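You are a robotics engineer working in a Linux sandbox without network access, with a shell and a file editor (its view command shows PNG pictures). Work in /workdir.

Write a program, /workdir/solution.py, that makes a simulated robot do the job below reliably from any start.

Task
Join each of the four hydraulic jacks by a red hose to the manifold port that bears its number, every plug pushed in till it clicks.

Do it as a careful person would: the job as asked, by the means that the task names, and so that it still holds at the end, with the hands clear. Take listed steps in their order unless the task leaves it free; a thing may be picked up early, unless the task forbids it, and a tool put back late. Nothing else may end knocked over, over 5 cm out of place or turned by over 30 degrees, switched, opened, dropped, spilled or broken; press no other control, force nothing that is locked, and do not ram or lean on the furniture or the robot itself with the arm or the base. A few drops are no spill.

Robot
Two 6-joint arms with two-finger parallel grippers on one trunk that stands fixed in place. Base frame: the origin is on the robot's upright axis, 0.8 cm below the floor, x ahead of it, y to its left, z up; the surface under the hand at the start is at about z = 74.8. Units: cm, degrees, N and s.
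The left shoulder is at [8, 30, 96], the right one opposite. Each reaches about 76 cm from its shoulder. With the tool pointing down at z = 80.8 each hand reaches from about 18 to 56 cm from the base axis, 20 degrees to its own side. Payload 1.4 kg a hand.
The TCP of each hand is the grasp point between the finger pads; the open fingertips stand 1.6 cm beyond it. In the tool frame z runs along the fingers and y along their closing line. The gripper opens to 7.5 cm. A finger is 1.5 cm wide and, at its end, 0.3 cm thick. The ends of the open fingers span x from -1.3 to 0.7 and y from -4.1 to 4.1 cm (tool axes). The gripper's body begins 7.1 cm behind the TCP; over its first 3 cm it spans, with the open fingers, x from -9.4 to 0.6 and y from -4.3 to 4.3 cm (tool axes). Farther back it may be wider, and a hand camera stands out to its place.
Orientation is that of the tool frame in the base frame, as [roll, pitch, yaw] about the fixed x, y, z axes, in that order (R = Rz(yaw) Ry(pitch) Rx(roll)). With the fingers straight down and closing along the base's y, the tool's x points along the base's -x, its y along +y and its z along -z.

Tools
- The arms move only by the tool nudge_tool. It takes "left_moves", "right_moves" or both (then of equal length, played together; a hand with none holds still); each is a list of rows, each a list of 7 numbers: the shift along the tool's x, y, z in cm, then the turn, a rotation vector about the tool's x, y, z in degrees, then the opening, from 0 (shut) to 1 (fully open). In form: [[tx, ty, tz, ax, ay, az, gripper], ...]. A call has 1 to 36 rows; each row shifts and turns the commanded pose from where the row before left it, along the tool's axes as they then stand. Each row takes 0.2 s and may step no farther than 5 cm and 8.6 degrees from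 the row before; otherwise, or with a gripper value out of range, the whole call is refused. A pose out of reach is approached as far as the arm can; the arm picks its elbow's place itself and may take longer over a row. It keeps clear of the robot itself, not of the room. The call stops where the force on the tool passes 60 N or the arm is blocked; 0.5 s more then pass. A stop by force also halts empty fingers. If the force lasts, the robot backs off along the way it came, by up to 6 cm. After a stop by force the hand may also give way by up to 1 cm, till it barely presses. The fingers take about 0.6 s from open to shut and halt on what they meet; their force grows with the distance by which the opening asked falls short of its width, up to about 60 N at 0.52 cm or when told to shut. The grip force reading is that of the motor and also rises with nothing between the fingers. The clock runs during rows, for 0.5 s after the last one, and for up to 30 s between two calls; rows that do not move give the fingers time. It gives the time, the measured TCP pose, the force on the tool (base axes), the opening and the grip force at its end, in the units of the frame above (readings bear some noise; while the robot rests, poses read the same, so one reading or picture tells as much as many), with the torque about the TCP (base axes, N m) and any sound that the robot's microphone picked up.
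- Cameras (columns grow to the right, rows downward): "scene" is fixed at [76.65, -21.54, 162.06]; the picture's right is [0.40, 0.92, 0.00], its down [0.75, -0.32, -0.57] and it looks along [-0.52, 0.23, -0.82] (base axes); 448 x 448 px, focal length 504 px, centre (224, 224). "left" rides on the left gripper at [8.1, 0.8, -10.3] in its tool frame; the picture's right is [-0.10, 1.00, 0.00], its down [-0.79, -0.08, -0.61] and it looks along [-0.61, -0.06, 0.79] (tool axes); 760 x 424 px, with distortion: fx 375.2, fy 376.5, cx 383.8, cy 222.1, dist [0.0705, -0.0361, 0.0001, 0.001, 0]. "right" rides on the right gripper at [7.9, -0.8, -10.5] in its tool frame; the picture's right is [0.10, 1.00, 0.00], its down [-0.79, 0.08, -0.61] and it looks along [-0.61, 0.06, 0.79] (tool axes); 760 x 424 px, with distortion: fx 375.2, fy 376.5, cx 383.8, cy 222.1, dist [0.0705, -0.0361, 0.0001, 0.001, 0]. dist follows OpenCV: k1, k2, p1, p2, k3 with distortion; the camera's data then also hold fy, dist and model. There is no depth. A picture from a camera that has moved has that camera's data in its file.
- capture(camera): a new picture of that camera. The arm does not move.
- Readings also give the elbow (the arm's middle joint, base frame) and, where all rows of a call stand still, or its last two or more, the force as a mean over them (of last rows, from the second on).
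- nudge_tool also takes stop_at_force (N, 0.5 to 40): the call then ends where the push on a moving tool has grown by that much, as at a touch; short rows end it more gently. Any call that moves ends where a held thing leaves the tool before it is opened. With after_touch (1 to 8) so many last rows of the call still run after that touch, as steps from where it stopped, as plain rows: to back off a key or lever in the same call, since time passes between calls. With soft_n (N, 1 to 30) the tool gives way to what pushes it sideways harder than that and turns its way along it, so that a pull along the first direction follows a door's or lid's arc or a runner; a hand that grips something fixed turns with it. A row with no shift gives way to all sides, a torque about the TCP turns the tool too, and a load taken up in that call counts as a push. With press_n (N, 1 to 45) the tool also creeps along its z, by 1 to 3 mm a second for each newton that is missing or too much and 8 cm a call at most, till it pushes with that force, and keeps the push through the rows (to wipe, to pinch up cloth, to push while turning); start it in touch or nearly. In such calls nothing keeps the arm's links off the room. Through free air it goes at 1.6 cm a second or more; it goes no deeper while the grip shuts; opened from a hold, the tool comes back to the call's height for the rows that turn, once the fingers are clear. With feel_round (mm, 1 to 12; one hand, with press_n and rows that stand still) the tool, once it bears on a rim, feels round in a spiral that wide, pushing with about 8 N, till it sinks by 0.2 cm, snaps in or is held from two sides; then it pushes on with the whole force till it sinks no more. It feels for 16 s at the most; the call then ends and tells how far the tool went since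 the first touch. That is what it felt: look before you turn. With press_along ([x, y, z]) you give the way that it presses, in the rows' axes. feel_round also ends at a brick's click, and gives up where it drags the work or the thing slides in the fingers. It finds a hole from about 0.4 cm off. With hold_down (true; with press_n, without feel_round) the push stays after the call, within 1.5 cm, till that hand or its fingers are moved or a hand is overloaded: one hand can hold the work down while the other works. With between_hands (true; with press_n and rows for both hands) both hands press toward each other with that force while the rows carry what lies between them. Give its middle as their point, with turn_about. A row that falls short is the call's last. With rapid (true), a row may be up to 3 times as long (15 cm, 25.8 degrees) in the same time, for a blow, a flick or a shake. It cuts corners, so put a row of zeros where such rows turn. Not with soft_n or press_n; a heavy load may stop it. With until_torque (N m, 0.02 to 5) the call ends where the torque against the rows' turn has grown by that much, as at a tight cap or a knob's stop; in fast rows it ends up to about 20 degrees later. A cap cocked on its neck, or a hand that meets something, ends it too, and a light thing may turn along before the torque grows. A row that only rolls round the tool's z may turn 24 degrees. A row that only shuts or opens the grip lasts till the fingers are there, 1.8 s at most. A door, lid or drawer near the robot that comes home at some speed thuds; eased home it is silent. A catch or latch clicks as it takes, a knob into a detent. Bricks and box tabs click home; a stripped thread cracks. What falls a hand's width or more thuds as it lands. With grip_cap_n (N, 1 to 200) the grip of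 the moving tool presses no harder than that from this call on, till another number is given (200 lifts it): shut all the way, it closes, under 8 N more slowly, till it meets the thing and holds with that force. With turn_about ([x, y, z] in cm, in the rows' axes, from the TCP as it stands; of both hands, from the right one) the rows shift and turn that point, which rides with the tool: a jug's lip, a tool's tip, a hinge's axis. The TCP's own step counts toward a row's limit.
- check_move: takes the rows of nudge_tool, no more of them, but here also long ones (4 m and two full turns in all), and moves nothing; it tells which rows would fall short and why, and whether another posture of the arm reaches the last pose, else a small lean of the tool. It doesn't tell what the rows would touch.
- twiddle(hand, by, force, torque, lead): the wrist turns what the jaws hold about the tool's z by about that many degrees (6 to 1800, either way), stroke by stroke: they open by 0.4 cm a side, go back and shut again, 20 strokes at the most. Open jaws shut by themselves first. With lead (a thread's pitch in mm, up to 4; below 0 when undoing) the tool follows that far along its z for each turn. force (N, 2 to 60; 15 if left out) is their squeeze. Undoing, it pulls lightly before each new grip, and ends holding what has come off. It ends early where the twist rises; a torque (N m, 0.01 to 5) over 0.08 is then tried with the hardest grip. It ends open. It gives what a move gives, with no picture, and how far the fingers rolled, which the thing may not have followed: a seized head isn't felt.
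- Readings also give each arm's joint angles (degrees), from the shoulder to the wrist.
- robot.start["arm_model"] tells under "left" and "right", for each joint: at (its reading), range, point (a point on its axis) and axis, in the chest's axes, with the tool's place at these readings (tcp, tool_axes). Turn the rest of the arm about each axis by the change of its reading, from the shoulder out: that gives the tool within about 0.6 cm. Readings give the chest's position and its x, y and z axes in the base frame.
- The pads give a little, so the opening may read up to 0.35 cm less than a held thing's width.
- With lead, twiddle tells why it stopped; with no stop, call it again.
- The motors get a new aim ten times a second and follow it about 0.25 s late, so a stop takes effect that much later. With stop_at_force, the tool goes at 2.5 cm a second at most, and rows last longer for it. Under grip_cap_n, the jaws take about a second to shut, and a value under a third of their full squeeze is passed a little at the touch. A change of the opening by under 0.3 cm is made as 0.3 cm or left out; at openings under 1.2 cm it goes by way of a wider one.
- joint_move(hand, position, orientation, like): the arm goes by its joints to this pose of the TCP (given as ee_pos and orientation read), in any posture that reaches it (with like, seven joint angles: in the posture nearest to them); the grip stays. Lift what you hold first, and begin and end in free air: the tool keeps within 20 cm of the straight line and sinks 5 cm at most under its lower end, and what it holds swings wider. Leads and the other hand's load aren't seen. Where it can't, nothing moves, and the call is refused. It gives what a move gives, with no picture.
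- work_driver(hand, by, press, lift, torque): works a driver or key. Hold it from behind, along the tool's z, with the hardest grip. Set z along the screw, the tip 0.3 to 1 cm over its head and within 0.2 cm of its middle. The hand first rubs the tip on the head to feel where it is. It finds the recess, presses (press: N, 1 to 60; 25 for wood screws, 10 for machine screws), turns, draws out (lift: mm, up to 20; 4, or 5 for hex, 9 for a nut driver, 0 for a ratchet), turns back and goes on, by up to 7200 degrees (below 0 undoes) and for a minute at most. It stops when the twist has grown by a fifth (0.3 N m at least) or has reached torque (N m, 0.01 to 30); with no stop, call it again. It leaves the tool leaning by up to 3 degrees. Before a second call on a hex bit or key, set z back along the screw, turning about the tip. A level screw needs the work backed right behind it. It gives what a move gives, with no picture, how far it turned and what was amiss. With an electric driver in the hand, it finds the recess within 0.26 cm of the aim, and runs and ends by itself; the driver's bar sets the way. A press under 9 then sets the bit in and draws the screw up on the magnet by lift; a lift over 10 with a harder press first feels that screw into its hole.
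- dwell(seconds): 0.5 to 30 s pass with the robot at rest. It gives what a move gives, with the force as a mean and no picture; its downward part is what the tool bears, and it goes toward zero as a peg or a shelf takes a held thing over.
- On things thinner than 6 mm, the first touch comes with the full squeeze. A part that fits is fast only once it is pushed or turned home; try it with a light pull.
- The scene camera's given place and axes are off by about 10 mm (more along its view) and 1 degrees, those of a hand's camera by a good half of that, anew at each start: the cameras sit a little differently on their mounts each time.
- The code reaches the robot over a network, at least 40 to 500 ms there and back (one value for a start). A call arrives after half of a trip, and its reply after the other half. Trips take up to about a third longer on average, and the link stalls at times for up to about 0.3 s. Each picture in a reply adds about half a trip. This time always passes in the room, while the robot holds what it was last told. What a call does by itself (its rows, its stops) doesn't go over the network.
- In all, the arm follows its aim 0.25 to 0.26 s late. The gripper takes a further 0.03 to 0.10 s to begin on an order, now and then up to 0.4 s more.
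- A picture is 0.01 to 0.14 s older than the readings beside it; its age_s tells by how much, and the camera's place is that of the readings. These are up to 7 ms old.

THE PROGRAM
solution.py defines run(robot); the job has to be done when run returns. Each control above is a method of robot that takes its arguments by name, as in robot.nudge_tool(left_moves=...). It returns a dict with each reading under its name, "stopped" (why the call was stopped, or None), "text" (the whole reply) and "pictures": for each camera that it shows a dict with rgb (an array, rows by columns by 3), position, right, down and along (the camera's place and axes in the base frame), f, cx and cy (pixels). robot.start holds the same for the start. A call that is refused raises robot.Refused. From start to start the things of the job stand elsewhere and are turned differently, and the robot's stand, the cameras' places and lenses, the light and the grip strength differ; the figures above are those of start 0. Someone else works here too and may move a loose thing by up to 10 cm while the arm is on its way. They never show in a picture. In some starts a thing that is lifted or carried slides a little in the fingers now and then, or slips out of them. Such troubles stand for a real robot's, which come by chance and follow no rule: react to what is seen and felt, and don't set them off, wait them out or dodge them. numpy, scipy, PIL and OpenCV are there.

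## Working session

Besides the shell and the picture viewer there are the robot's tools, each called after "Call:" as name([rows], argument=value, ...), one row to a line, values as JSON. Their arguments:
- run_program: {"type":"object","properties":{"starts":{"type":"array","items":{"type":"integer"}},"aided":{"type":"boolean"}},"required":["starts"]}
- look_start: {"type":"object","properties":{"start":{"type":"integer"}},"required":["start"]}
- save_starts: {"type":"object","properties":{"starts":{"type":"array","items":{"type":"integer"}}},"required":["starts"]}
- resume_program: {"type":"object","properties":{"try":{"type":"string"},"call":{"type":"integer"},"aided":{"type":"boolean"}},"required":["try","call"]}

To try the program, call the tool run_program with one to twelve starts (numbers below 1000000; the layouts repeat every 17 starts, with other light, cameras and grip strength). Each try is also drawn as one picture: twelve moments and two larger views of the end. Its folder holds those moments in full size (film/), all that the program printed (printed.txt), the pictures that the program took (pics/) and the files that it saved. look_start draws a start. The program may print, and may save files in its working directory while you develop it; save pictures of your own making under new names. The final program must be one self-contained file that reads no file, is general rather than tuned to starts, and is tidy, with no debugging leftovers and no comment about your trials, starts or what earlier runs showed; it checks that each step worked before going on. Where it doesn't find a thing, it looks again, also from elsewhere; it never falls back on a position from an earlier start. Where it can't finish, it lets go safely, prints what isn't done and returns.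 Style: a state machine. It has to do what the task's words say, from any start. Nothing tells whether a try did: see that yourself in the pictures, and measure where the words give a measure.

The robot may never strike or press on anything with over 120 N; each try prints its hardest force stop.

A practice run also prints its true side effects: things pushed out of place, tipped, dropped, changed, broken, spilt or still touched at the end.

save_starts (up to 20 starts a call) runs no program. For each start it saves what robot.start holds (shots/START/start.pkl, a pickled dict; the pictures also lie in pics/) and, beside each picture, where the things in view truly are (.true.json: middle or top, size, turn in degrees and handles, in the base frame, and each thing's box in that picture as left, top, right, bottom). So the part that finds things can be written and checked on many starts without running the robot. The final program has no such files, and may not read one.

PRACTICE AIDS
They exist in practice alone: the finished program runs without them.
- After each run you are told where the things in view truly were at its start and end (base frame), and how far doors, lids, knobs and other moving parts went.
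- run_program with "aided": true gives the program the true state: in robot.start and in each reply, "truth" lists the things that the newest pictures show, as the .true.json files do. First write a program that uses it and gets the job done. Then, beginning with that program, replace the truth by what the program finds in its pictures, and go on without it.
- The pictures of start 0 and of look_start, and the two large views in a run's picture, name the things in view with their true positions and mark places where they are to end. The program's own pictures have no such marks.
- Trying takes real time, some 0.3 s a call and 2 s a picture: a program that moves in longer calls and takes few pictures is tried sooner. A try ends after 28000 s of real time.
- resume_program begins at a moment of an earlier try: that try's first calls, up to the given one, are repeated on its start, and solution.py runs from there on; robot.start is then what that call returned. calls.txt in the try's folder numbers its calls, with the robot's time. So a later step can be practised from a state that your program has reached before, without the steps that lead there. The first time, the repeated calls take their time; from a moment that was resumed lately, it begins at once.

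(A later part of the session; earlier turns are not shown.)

```bash
cd /workdir && ls -la . parts dev runs | head -100 && wc -l parts/*.py dev/dbg.py && cat dev/build.sh
```

```text
.:
total 100
drwxr-xr-x  9 agent agent  4096 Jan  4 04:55 .
drwxr-xr-x 22 root  root   4096 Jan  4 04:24 ..
drwxr-xr-x  3 agent agent  4096 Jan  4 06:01 dev
drwxr-xr-x  2 agent agent  4096 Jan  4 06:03 parts
drwxr-xr-x  2 agent agent  4096 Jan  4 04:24 pics
drwxr-xr-x 39 agent agent  4096 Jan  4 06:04 runs
drwxr-xr-x 19 agent agent  4096 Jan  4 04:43 shots
-rw-r--r--  1 agent agent 64429 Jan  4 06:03 solution.py
drwxr-xr-x  3 agent agent  4096 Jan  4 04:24 start0
drwxr-xr-x  2 agent agent  4096 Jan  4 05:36 v

dev:
total 376
drwxr-xr-x 3 agent agent  4096 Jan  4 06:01 .
drwxr-xr-x 9 agent agent  4096 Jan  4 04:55 ..
drwxr-xr-x 2 agent agent  4096 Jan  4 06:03 __pycache__
-rw-r--r-- 1 agent agent  4564 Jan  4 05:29 arm0.py
-rw-r--r-- 1 agent agent  1890 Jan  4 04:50 ba.pkl
-rw-r--r-- 1 agent agent  2015 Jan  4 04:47 base.py
-rwxr-xr-x 1 agent agent   244 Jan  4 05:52 build.sh
-rw-r--r-- 1 agent agent  1103 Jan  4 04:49 cam.py
-rw-r--r-- 1 agent agent  1964 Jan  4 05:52 dbg.py
-rw-r--r-- 1 agent agent  1445 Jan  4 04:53 digits.py
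-rw-r--r-- 1 agent agent  1160 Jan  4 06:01 exp1.py
-rw-r--r-- 1 agent agent  3412 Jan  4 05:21 exp_push.py
-rw-r--r-- 1 agent agent 60814 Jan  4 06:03 final.py
-rw-r--r-- 1 agent agent   515 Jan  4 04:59 fing0.py
-rw-r--r-- 1 agent agent  1527 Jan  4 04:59 fing1.py
-rw-r--r-- 1 agent agent  3459 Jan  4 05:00 fing2.py
-rw-r--r-- 1 agent agent  1422 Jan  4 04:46 kin.py
-rw-r--r-- 1 agent agent  1431 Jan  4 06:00 lg.py
-rw-r--r-- 1 agent agent 89600 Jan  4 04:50 obs.pkl
-rw-r--r-- 1 agent agent  3329 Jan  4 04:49 recon.py
-rw-r--r-- 1 agent agent  3480 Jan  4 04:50 recon2.py
-rw-r--r-- 1 agent agent  2708 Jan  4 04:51 recon3.py
-rw-r--r-- 1 agent agent   757 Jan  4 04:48 sheet.py
-rw-r--r-- 1 agent agent 64429 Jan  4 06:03 sol.py
-rw-r--r-- 1 agent agent   796 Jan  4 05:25 t_col.py
-rw-r--r-- 1 agent agent  5201 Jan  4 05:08 t_dims.py
-rw-r--r-- 1 agent agent  2456 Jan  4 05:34 t_dims2.py
-rw-r--r-- 1 agent agent   856 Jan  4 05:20 t_ext.py
-rw-r--r-- 1 agent agent   890 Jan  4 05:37 t_find.py
-rw-r--r-- 1 agent agent   663 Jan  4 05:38 t_find2.py
-rw-r--r-- 1 agent agent   482 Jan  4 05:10 t_held.py
-rw-r--r-- 1 agent agent   832 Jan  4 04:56 t_reach.py
-rw-r--r-- 1 agent agent   325 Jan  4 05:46 t_reach2.py
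-rw-r--r-- 1 agent agent   606 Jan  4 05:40 t_red.py
-rw-r--r-- 1 agent agent   737 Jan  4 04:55 t_rig.py
-rw-r--r-- 1 agent agent  1661 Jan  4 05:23 t_scale.py
-rw-r--r-- 1 agent agent   581 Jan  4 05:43 t_show.py
-rw-r--r-- 1 agent agent   653 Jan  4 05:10 t_stiff.py
-rw-r--r-- 1 agent agent   737 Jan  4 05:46 t_things.py
-rw-r--r-- 1 agent agent  1798 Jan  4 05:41 t_trace.py
-rw-r--r-- 1 agent agent  1195 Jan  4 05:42 t_trace2.py
-rw-r--r-- 1 agent agent  1922 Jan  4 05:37 tools.py

parts:
total 84
drwxr-xr-x 2 agent agent  4096 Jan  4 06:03 .
drwxr-xr-x 9 agent agent  4096 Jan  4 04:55 ..
-rw-r--r-- 1 agent agent  4449 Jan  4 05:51 a_geometry.py
-rw-r--r-- 1 agent agent  7939 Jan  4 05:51 b_rig.py
-rw-r--r-- 1 agent agent  8276 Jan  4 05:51 c_model.py
-rw-r--r-- 1 agent agent  7850 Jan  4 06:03 d_plug.py
-rw-r--r-- 1 agent agent  2560 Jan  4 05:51 e_survey.py
-rw-r--r-- 1 agent agent  6356 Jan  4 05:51 f_hose.py
-rw-r--r-- 1 agent agent  6319 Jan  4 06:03 g_arm.py
-rw-r--r-- 1 agent agent 18716 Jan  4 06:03 h_job.py

runs:
total 156
drwxr-xr-x 39 agent agent 4096 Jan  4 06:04 .
drwxr-xr-x  9 agent agent 4096 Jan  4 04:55 ..
drwxr-xr-x  4 agent agent 4096 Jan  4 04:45 002_start0
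drwxr-xr-x  4 agent agent 4096 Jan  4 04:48 003_start0
drwxr-xr-x  4 agent agent 4096 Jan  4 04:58 004_start0
drwxr-xr-x  4 agent agent 4096 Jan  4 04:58 004_start11
drwxr-xr-x  4 agent agent 4096 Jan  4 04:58 004_start12
drwxr-xr-x  4 agent agent 4096 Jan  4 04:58 004_start2
drwxr-xr-x  4 agent agent 4096 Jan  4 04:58 004_start3
drwxr-xr-x  4 agent agent 4096 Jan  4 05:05 005_start0
drwxr-xr-x  4 agent agent 4096 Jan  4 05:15 006_start0
drwxr-xr-x  4 agent agent 4096 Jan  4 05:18 007_start0
drwxr-xr-x  4 agent agent 4096 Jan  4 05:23 008_start0
drwxr-xr-x  4 agent agent 4096 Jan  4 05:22 008_start1
drwxr-xr-x  4 agent agent 4096 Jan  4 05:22 008_start2
drwxr-xr-x  4 agent agent 4096 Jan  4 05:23 008_start3
drwxr-xr-x  4 agent agent 4096 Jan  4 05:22 008_start4
drwxr-xr-x  4 agent agent 4096 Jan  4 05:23 008_start5
drwxr-xr-x  4 agent agent 4096 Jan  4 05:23 008_start6
drwxr-xr-x  4 agent agent 4096 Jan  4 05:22 008_start7
drwxr-xr-x  4 agent agent 4096 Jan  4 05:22 008_start8
drwxr-xr-x  4 agent agent 4096 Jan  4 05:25 009_start10
drwxr-xr-x  4 agent agent 4096 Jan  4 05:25 009_start11
drwxr-xr-x  4 agent agent 4096 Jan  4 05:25 009_start12
drwxr-xr-x  4 agent agent 4096 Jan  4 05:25 009_start13
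drwxr-xr-x  4 agent agent 4096 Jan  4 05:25 009_start14
drwxr-xr-x  4 agent agent 4096 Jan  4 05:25 009_start15
  123 parts/a_geometry.py
  152 parts/b_rig.py
  166 parts/c_model.py
  147 parts/d_plug.py
   57 parts/e_survey.py
  122 parts/f_hose.py
  133 parts/g_arm.py
  374 parts/h_job.py
   30 dev/dbg.py
 1304 total
#!/bin/bash
cd /workdir
cat parts/*.py dev/dbg.py > dev/sol.py
cat parts/*.py | grep -v '^ *debug[_a-z]*(' > dev/final.py
if [ "$1" = final ]; then cp dev/final.py solution.py; else cp dev/sol.py solution.py; fi
python -m py_compile dev/sol.py
```

```bash
cd /workdir && cat parts/a_geometry.py parts/b_rig.py parts/c_model.py
```

```text
import copy
import itertools
import re

import cv2
import numpy as np
from scipy import ndimage
from scipy.optimize import linear_sum_assignment
from scipy.spatial.transform import Rotation

# ---------------------------------------------------------------- geometry

EX, EY, EZ = np.eye(3)


def rot(vector):
    """Rotation matrix of a rotation vector in degrees."""
    return cv2.Rodrigues(np.radians(np.asarray(vector, float)))[0]


def rotvec(matrix):
    return Rotation.from_matrix(matrix).as_rotvec(degrees=True)


def pose(rotation=None, position=(0, 0, 0)):
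    T = np.eye(4)
    if rotation is not None:
        T[:3, :3] = rotation
    T[:3, 3] = position
    return T


def twist(values):
    """Pose of a shift (three values, cm) and a turn (three values, degrees)."""
    return pose(rot(values[3:6]), values[:3])


def inv(T):
    return pose(T[:3, :3].T, -T[:3, :3].T @ T[:3, 3])


def apply(T, points):
    return np.asarray(points, float) @ T[:3, :3].T + T[:3, 3]


def shifted(T, shift):
    return pose(T[:3, :3], T[:3, 3] + shift)


def unit(v):
    v = np.asarray(v, float)
    return v / np.maximum(np.linalg.norm(v, axis=-1, keepdims=True), 1e-12)


def wrap(angle):
    return (angle + 180) % 360 - 180


def hand_axes(tilt, yaw=0.0, lean=0.0):
    """Fingers down, tipped forward by tilt, leaned sideways by lean, heading along yaw."""
    return rot(EZ * yaw) @ rot(EX * lean) @ rot(-EY * tilt) @ np.diag([-1.0, 1.0, -1.0])


def robust_fit(residuals, x0, prior_mean, prior_info, scale, rounds=6):
    """Gauss-Newton fit with Cauchy weights and a Gaussian prior; gives the estimate and its information."""
    x = np.array(x0, float)
    for _ in range(rounds):
        r = residuals(x)
        J = np.stack([(residuals(x + step) - r) / 1e-3 for step in np.eye(len(x)) * 1e-3], -1)
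        w = 1 / (1 + (r / scale) ** 2)
        info = J.T @ (J * w[:, None]) + prior_info
        step = np.linalg.solve(info, J.T @ (w * r) + prior_info @ (x - prior_mean))
        x = x - step
        if np.abs(step).max() < 2e-3:
            break
    return x, info


class View:
    """A picture with its lens model; T is the camera's pose in the frame that it is used in."""

    def __init__(self, picture):
        self.rgb = np.asarray(picture["rgb"], np.uint8)
        axes = np.array([picture["right"], picture["down"], picture["along"]], float).T
        self.given = pose(Rotation.from_matrix(axes).as_matrix(), picture["position"])
        self.T = self.given
        self.K = np.array([[picture["f"], 0, picture["cx"]],
                           [0, picture.get("fy", picture["f"]), picture["cy"]], [0, 0, 1]], float)
        self.dist = np.array(picture.get("dist", np.zeros(5)), float)
        self.size = np.array(self.rgb.shape[1::-1])
        self.clear = np.ones(self.rgb.shape[:2], np.uint8)

    def project(self, points, T=None):
        T = self.T if T is None else T
        q = (np.asarray(points, float) - T[:3, 3]) @ T[:3, :3]
        depth = np.maximum(q[..., 2], 0.05)
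        x, y = q[..., 0] / depth, q[..., 1] / depth
        k1, k2, p1, p2, k3 = self.dist
        r2 = np.minimum(x * x + y * y, 2.0)
        k = 1 + r2 * (k1 + r2 * (k2 + r2 * k3))
        u = x * k + 2 * p1 * x * y + p2 * (r2 + 2 * x * x)
        v = y * k + 2 * p2 * x * y + p1 * (r2 + 2 * y * y)
        return np.stack([u * self.K[0, 0] + self.K[0, 2], v * self.K[1, 1] + self.K[1, 2]], -1)

    def rays(self, pixels):
        flat = cv2.undistortPoints(np.asarray(pixels, float).reshape(-1, 1, 2), self.K, self.dist).reshape(-1, 2)
        return unit(np.c_[flat, np.ones(len(flat))] @ self.T[:3, :3].T)

    def sees(self, pixels, margin=0):
        """Whether pixels lie in the picture and are not behind the fingers."""
        inside = np.all((pixels >= margin) & (pixels <= self.size - 1 - margin), -1)
        at = np.clip(np.rint(pixels), 0, self.size - 1).astype(int)
        return inside & (self.clear[at[..., 1], at[..., 0]] > 0)


def sample(image, pixels):
    """Bilinear samples of an image at an array of pixel positions of any shape."""
    flat = np.asarray(pixels, np.float32).reshape(-1, 2)
    count = len(flat)
    flat = np.concatenate([flat, np.zeros((-count % 1024, 2), np.float32)]).reshape(-1, 1024, 2)
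    values = cv2.remap(image, flat, None, cv2.INTER_LINEAR, borderMode=cv2.BORDER_REPLICATE)
    return values.reshape((-1,) + image.shape[2:])[:count].reshape(pixels.shape[:-1] + image.shape[2:])


# ---------------------------------------------------------------- the rig
# Rig frame: origin midway along the line of the socket mouths, x into the sockets, y to the left, z up.

TABLE_Z = -4.8
SOCKET_Y = np.array([25.0, 16.0, 6.9, 2.3, -2.3, -6.9, -16.0, -25.0])
IS_JACK = np.abs(SOCKET_Y) > 10
MOUTHS = np.outer(SOCKET_Y, EY)
LABELS = MOUTHS + np.where(IS_JACK[:, None], [1.8, 0, 2.72], [3.25, 0, 2.95])
LABEL_SIZE = np.where(IS_JACK, 2.35, 2.23)
GLYPHS = """
.....+##+..... ..-++##++-.... ....++##++-... .......+##+...
...-+####-.... .-#######+-... ..-########-.. ......-####-..
..-######-.... .+##+--+##+... ..+##+--+##+.. ......+####-..
..+#--+##-.... -##+...-##+... .-##+...-###.. .....+#####-..
..--..+##-.... ----....+#+... ..---....###.. ....-##-+##-..
......+##-.... .......-##+... ........-##+.. ....+#+.+##-..
......+##-.... .......+##-... .....---###-.. ...+##..+##-..
......+##-.... .....-+##+.... .....+###+-... ..-##-..+##-..
......+##-.... ....-###+..... .....+####+... ..+#+...+##-..
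......+##-.... ...-###+...... .......-+##+.. .+##....+##-..
......+##-.... ..-###-....... .........+##-. .###++++###+-.
......+##-.... .-###-........ .--+-....+##-. -############-
......+##-.... -###-......... .+##+....###-. .+++++++###++.
..----###----. +###+----+-... .-###+--+###.. ........+##-..
.-+#########+. +##########-.. ..-########-.. ........+##-..
.-+#########+. +#########+... ...-++###+-... ........+##-..
"""


def label_template(number, size, scale):
    """A white label with its number and a little of the darker ground, at scale pixels to the cm."""
    rows = [line.split()[number - 1] for line in GLYPHS.split("\n") if line]
    card = np.full((26, 26), 0.1, np.float32)
    card[2:24, 2:24] = 1
    left = 7 if number == 2 else 6
    card[5:21, left:left + 14] = [[1 - 0.3 * ".-+#".index(c) for c in row] for row in rows]
    side = 2 * int(0.59 * size * scale) + 1
    grid = (np.indices((side, side))[::-1].transpose(1, 2, 0) - side // 2) * 22 / (size * scale) + 12.5
    return cv2.GaussianBlur(sample(card, grid), (0, 0), 0.6)


def mouth_template(scale):
    """The dark bore in a socket's steel face."""
    half = int(0.72 * scale)
    radius = np.hypot(*(np.indices((2 * half + 1,) * 2) - half)) / scale
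    return np.clip((radius - 0.45) * scale / 1.5 + 0.5, 0, 1).astype(np.float32)


def front_grid(centre, half_width, half_height, scale):
    """Points of an upright patch that faces the robot."""
    across = np.arange(-int(half_width * scale), int(half_width * scale) + 1) / scale
    down = np.arange(-int(half_height * scale), int(half_height * scale) + 1) / scale
    return np.asarray(centre) - across[None, :, None] * EY - down[:, None, None] * EZ


def match_shown(patch, shown, template):
    """Normalised correlation of a template with those pixels of a patch that show; 0 where too few do."""
    def total(image, weights):
        return cv2.matchTemplate(image.astype(np.float32), weights.astype(np.float32), cv2.TM_CCORR)

    patch, ones = (patch - patch.mean()) * shown, np.ones_like(template)
    count = np.maximum(total(shown, ones), 1)
    seen, model = total(patch, ones), total(shown, template)
    spread = (total(patch ** 2, ones) - seen ** 2 / count) * (total(shown, template ** 2) - model ** 2 / count)
    score = (total(patch, template) - seen * model / count) / np.sqrt(np.maximum(spread, count))
    return np.where(count > 0.7 * template.size, score, 0)


def match_patch(view, image, centre, templates, reach, scale):
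    """Looks for upright templates within reach of a point; gives the best pixel and each template's score."""
    half = templates[0].shape[0] // 2
    grid = front_grid(centre, (half + 0.5) / scale + reach, (half + 0.5) / scale + reach, scale)
    pixels = view.project(grid)
    patch, shown = sample(image, pixels), view.sees(pixels, 1)
    maps = [match_shown(patch, shown, template) for template in templates]
    scores = np.array([m.max() for m in maps])
    best = np.pad(maps[int(scores.argmax())], 1)
    row, col = np.unravel_index(best.argmax(), best.shape)
    if scores.max() <= 0 or not best[row - 1:row + 2, col - 1:col + 2].all():
        return None, scores * 0
    peak = [0.5 * (a - c) / min(a - 2 * b + c, -1e-6)
            for a, b, c in (best[row, col - 1:col + 2], best[row - 1:row + 2, col])]
    return view.project(grid[row + half - 1, col + half - 1] - (peak[0] * EY + peak[1] * EZ) / scale), scores


def rig_marks(view, reach, plugged=()):
    """Finds labels and empty bores near where view.T puts them.

    Gives their rig points, their pixels and, by socket, how well each number fits its label."""
    scale = 14
    colour = view.rgb.astype(np.float32)
    blue, grey = cv2.GaussianBlur(colour[..., 2], (0, 0), 0.6), cv2.GaussianBlur(colour.mean(2), (0, 0), 0.6)
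    points, pixels, readings = [], [], {}
    for socket in range(8):
        to_camera = view.T[:3, 3] - LABELS[socket]
        if -to_camera[0] < 0.35 * np.linalg.norm(to_camera) or not view.sees(view.project(LABELS[socket]), -40):
            continue
        numbers = [label_template(n, LABEL_SIZE[socket], scale) for n in (1, 2, 3, 4)]
        pixel, scores = match_patch(view, blue, LABELS[socket], numbers, reach, scale)
        if scores.max() > 0.72:
            points.append(LABELS[socket])
            pixels.append(pixel)
            readings[socket] = scores
        if socket not in plugged:
            pixel, scores = match_patch(view, grey, MOUTHS[socket], [mouth_template(scale)], min(reach, 0.8), scale)
            if scores.max() > 0.72:
                points.append(MOUTHS[socket])
                pixels.append(pixel)
    return np.reshape(points, (-1, 3)), np.reshape(pixels, (-1, 2)), readings


def search_rig(view, ahead):
    """Searches a whole picture for the row of labels, with no guess but that it is about so far ahead.

    view.T is in the base frame. Gives rig points and their pixels, or None."""
    scale = 8
    blue = cv2.GaussianBlur(view.rgb[..., 2].astype(np.float32), (0, 0), 0.6)
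    grid = front_grid([ahead, 0, 82], 50, 17, scale)
    pixels = view.project(grid)
    patch = sample(blue, pixels)
    score = np.zeros(patch.shape, np.float32)
    for size, number in itertools.product((1.7, 2.0, 2.3, 2.65, 3.05), (1, 2, 3, 4)):
        template = label_template(number, size, scale)
        half = template.shape[0] // 2
        inner = score[half:-half, half:-half]
        np.maximum(inner, cv2.matchTemplate(patch, template, cv2.TM_CCOEFF_NORMED), out=inner)
    peaks = (score == ndimage.maximum_filter(score, 13)) & (score > 0.6) & view.sees(pixels, 4)
    order = np.argsort(-score[peaks])[:12]
    spots, worth = pixels[peaks][order], score[peaks][order]
    if len(spots) < 3:
        return None
    rays = view.rays(spots)
    level = view.T[:3, 3] + rays * ((82 - view.T[2, 3]) / np.minimum(rays[:, 2], -0.05))[:, None]
    best, best_pairs = 0, None
    for (a, b), (i, j) in itertools.product(itertools.permutations(range(len(spots)), 2),
                                            itertools.combinations(range(8), 2)):
        seen, model = (level[a] - level[b])[:2], (LABELS[i] - LABELS[j])[:2]
        stretch = complex(*seen) / complex(*model)
        middle = complex(*level[a, :2]) - stretch * complex(*LABELS[i, :2])
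        if not (0.75 < abs(stretch) < 1.3 and abs(np.angle(stretch, deg=True)) < 35 and abs(middle.imag) < 22):
            continue
        expected = middle + stretch * (LABELS[:, 0] + 1j * LABELS[:, 1])
        gaps = np.abs(expected[:, None] - (level[:, 0] + 1j * level[:, 1]))
        pairs = [(k, gaps[k].argmin()) for k in range(8) if gaps[k].min() < 1.3]
        total = sum(worth[n] * (1 - 0.3 * gaps[k, n]) for k, n in pairs)
        if total > best:
            best, best_pairs = total, pairs
    if best_pairs is None or len(best_pairs) < 5:
        return None
    return LABELS[[k for k, _ in best_pairs]], spots[[n for _, n in best_pairs]]


# ---------------------------------------------------------------- arm model and its calibration

FULL_WIDTH = 7.5
# A finger's outline as its camera sees it: tool x, distance outward from the pad, tool z.
FINGER = np.array([[0.62, 2.06, -4.33], [0.61, 0.75, -1.16], [0.61, 0.26, 1.61], [0.52, 0, 1.6], [-0.5, 0, 1.56],
                   [-3.9, 0.05, -2.1]])


def on_finger(points, side, width):
    return (np.asarray(points, float) + EY * width / 2) * [1, side, 1]


def finger_edges(width):
    """Points on both fingers' outlines and the outlines' directions there, in the tool frame."""
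    points, tangents = [], []
    for side in (-1, 1):
        corners = on_finger(FINGER, side, width)
        for a, b, count in zip(corners, corners[1:], (8, 8, 2, 3, 12)):
            points.append(a + np.outer((np.arange(count) + 0.5) / count, b - a))
            tangents.append(np.tile(side * unit(b - a), (count, 1)))
    return np.vstack(points), np.vstack(tangents)


def edge_normals(view, points, tangents, T=None):
    pixels = view.project(points, T)
    along = unit(view.project(points + 0.02 * tangents, T) - pixels)
    return pixels, np.stack([-along[..., 1], along[..., 0]], -1)


def mask_fingers(view, seat, width, margin):
    """Marks the part of a hand's picture that its own gripper hides."""
    root = [0.5, 0, -7.5]
    faces = ([[0.5, 2.6, -7.5], [0.5, 2.6, -5.3], *FINGER[:4], root], [*FINGER[3:], [-9, 0, -5.5], [-9, 0, -7.5], root],
             [[0.5, 2.6, -5.9], [0.5, -3.7, -5.9], [0.5, -3.7, -7.5], [0.5, 2.6, -7.5]])
    hidden = np.zeros_like(view.clear)
    for side, face in itertools.product((-1, 1), faces):
        corners = on_finger(face, side, width)
        rim = np.vstack([np.linspace(a, b, 6) for a, b in zip(corners, np.roll(corners, -1, 0))])
        cv2.fillPoly(hidden, [np.rint(view.project(rim, seat)).astype(np.int32)], 1)
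    view.clear = 1 - cv2.dilate(hidden, cv2.getStructuringElement(cv2.MORPH_ELLIPSE, (2 * margin + 1,) * 2))


class Kinematics:
    """The arm as its readings describe it, in the base frame."""

    def __init__(self, start, side):
        model = start["arm_model"][side]
        self.used = [i for i, axis in enumerate(model["axis"]) if np.linalg.norm(axis) > 0.5]
        chest = pose(np.array(start["chest axes"]).T, start["chest position"])
        self.home = np.array(model["at"])[self.used]
        self.limits = np.array(model["range"])[self.used]
        self.points = apply(chest, np.array(model["point"])[self.used])
        self.axes = unit(np.array(model["axis"])[self.used] @ chest[:3, :3].T)
        self.tool = chest @ pose(Rotation.from_matrix(np.array(model["tool_axes"]).T).as_matrix(), model["tcp"])

    def forward(self, q):
        """The tool's pose, and the joints' points and axes."""
        T = np.eye(4)
        points, axes = [], []
        for point, axis, angle in zip(self.points, self.axes, q - self.home):
            points.append(apply(T, point))
            axes.append(T[:3, :3] @ axis)
            R = rot(axis * angle)
            T = T @ pose(R, point - R @ point)
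        return T @ self.tool, np.array(points), np.array(axes)

    def inverse(self, target, q):
        """Joint angles for a pose, and by how many degrees they stay inside their ranges."""
        q = np.array(q, float)
        for _ in range(40):
            T, points, axes = self.forward(q)
            error = np.r_[target[:3, 3] - T[:3, 3], 20 * np.radians(rotvec(target[:3, :3] @ T[:3, :3].T))]
            if np.linalg.norm(error) < 0.01:
                return q, min((q - self.limits[:, 0]).min(), (self.limits[:, 1] - q).min())
            J = np.vstack([np.cross(axes, T[:3, 3] - points).T, 20 * axes.T])
            step = np.degrees(np.linalg.solve(J.T @ J + 0.3 * np.eye(len(q)), J.T @ error))
            q += step * min(1, 20 / np.abs(step).max())
        return q, -180.0


class Calibration:
    """What lies between the readings and the truth, kept by a Kalman filter on marks in the pictures.

    State: the base's pose in the rig frame, the joints' offsets, the camera's seat, the joints' present play."""

    BASE, OFFSET, SEAT, PLAY = slice(0, 6), slice(6, 12), slice(12, 18), slice(18, 24)
    PLAY_SPREAD = np.array([0.2, 0.25, 0.25, 0.4, 0.4, 0.4])

    def __init__(self, kinematics):
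        self.kinematics = kinematics
        self.x = np.r_[-50, 0, -79.5, np.zeros(21)]
        spread = np.r_[10, 10, 2, 0.3, 0.3, 20, 1, 1.5, 1.5, 2.5, 2.5, 2.5, 0.5, 0.5, 1, [0.5] * 3, self.PLAY_SPREAD]
        self.cov = np.diag(spread ** 2)

    def to_rig(self, q, x=None):
        """Takes a pose that rides on the hand from the readings' frame to the rig frame."""
        x = self.x if x is None else x
        true = self.kinematics.forward(q + x[self.OFFSET] + x[self.PLAY])[0]
        return twist(x[self.BASE]) @ true @ inv(self.kinematics.forward(q)[0])

    def camera(self, view, x=None):
        x = self.x if x is None else x
        return self.to_rig(view.q, x) @ view.given @ twist(x[self.SEAT])

    def forget_play(self, keep=0.0):
        self.x[self.PLAY] *= keep
        self.cov[self.PLAY] *= keep
        self.cov[:, self.PLAY] *= keep
        self.cov[self.PLAY, self.PLAY] += np.diag((1 - keep ** 2) * self.PLAY_SPREAD ** 2)

    def fit(self, residuals, start):
        """The state that explains these residuals (in units of their noise), and its covariance."""
        x, prior = start, np.linalg.inv(self.cov)
        for scale in (max(2.5, 2 * np.median(np.abs(residuals(x)))), 2.5):
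            x, info = robust_fit(residuals, x, self.x, prior, scale)
        return x, np.linalg.inv(info)

    def observe_rig(self, view, plugged=(), first=None):
        """Sets view.T from the rig's marks and learns from them. Gives the marks' count and the labels' readings."""
        def misses(x):
            return view.project(points, self.camera(view, x)) - pixels

        x = self.x
        if first is not None:
            points, pixels = first
            x = self.fit(lambda x: misses(x).ravel() / 2, x)[0]
        for reach, noise in ((1.8, 1.2), (0.5, 0.5)):
            view.T = self.camera(view, x)
            points, pixels, readings = rig_marks(view, reach, plugged)
            if len(points) < 2:
                view.T = self.camera(view)
                return 0, {}
            x, cov = self.fit(lambda x: misses(x).ravel() / noise, x)
        self.x, self.cov = x, cov
        view.T = self.camera(view)
        debug_set(view, marks=(points, pixels, np.linalg.norm(misses(x), axis=1)))
        return int((np.linalg.norm(misses(x), axis=1) < 2).sum()), readings

    def observe_fingers(self, view, seat, width):
        """Learns the camera's seat from the outline of the open fingers. Tells whether they were made out."""
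        grey = cv2.GaussianBlur(view.rgb.astype(np.float32).mean(2), (0, 0), 0.7)
        level = np.log(grey + 20)
        points, tangents = finger_edges(width)
        normals = edge_normals(view, points, tangents, seat)[1]
        shift = np.zeros(3)
        for span in (2.0, 0.5, 0.12):
            shifts = shift + np.array(list(itertools.product(np.linspace(-span, span, 15), repeat=3)))
            pixels, across = view.project(points - shifts[:, None], seat), normals * max(2, 5 * span)
            contrast = np.clip(sample(level, pixels + across) - sample(level, pixels - across), -0.5, 0.5).mean(1)
            shift = shifts[contrast.argmax()]
        if contrast.max() < 0.25:
            return False
        x = self.x.copy()
        x[self.SEAT] = np.r_[seat[:3, :3].T @ shift, 0, 0, 0]
        for reach in (4, 2):
            pixels, normals = edge_normals(view, points, tangents, seat @ twist(x[self.SEAT]))
            steps = np.arange(-reach, reach + 0.1, 0.25)
            line = pixels[:, None] + normals[:, None] * steps[:, None]
            rise = sample(grey, line + 0.75 * normals[:, None]) - sample(grey, line - 0.75 * normals[:, None])
            found, good = pixels + normals * steps[rise.argmax(1), None], rise.max(1) > 8
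            x, cov = self.fit(lambda x: np.sum((view.project(points, seat @ twist(x[self.SEAT])) - found) * normals,
                                               1)[good] / 0.5, x)
        self.x, self.cov = x, cov
        return True
```

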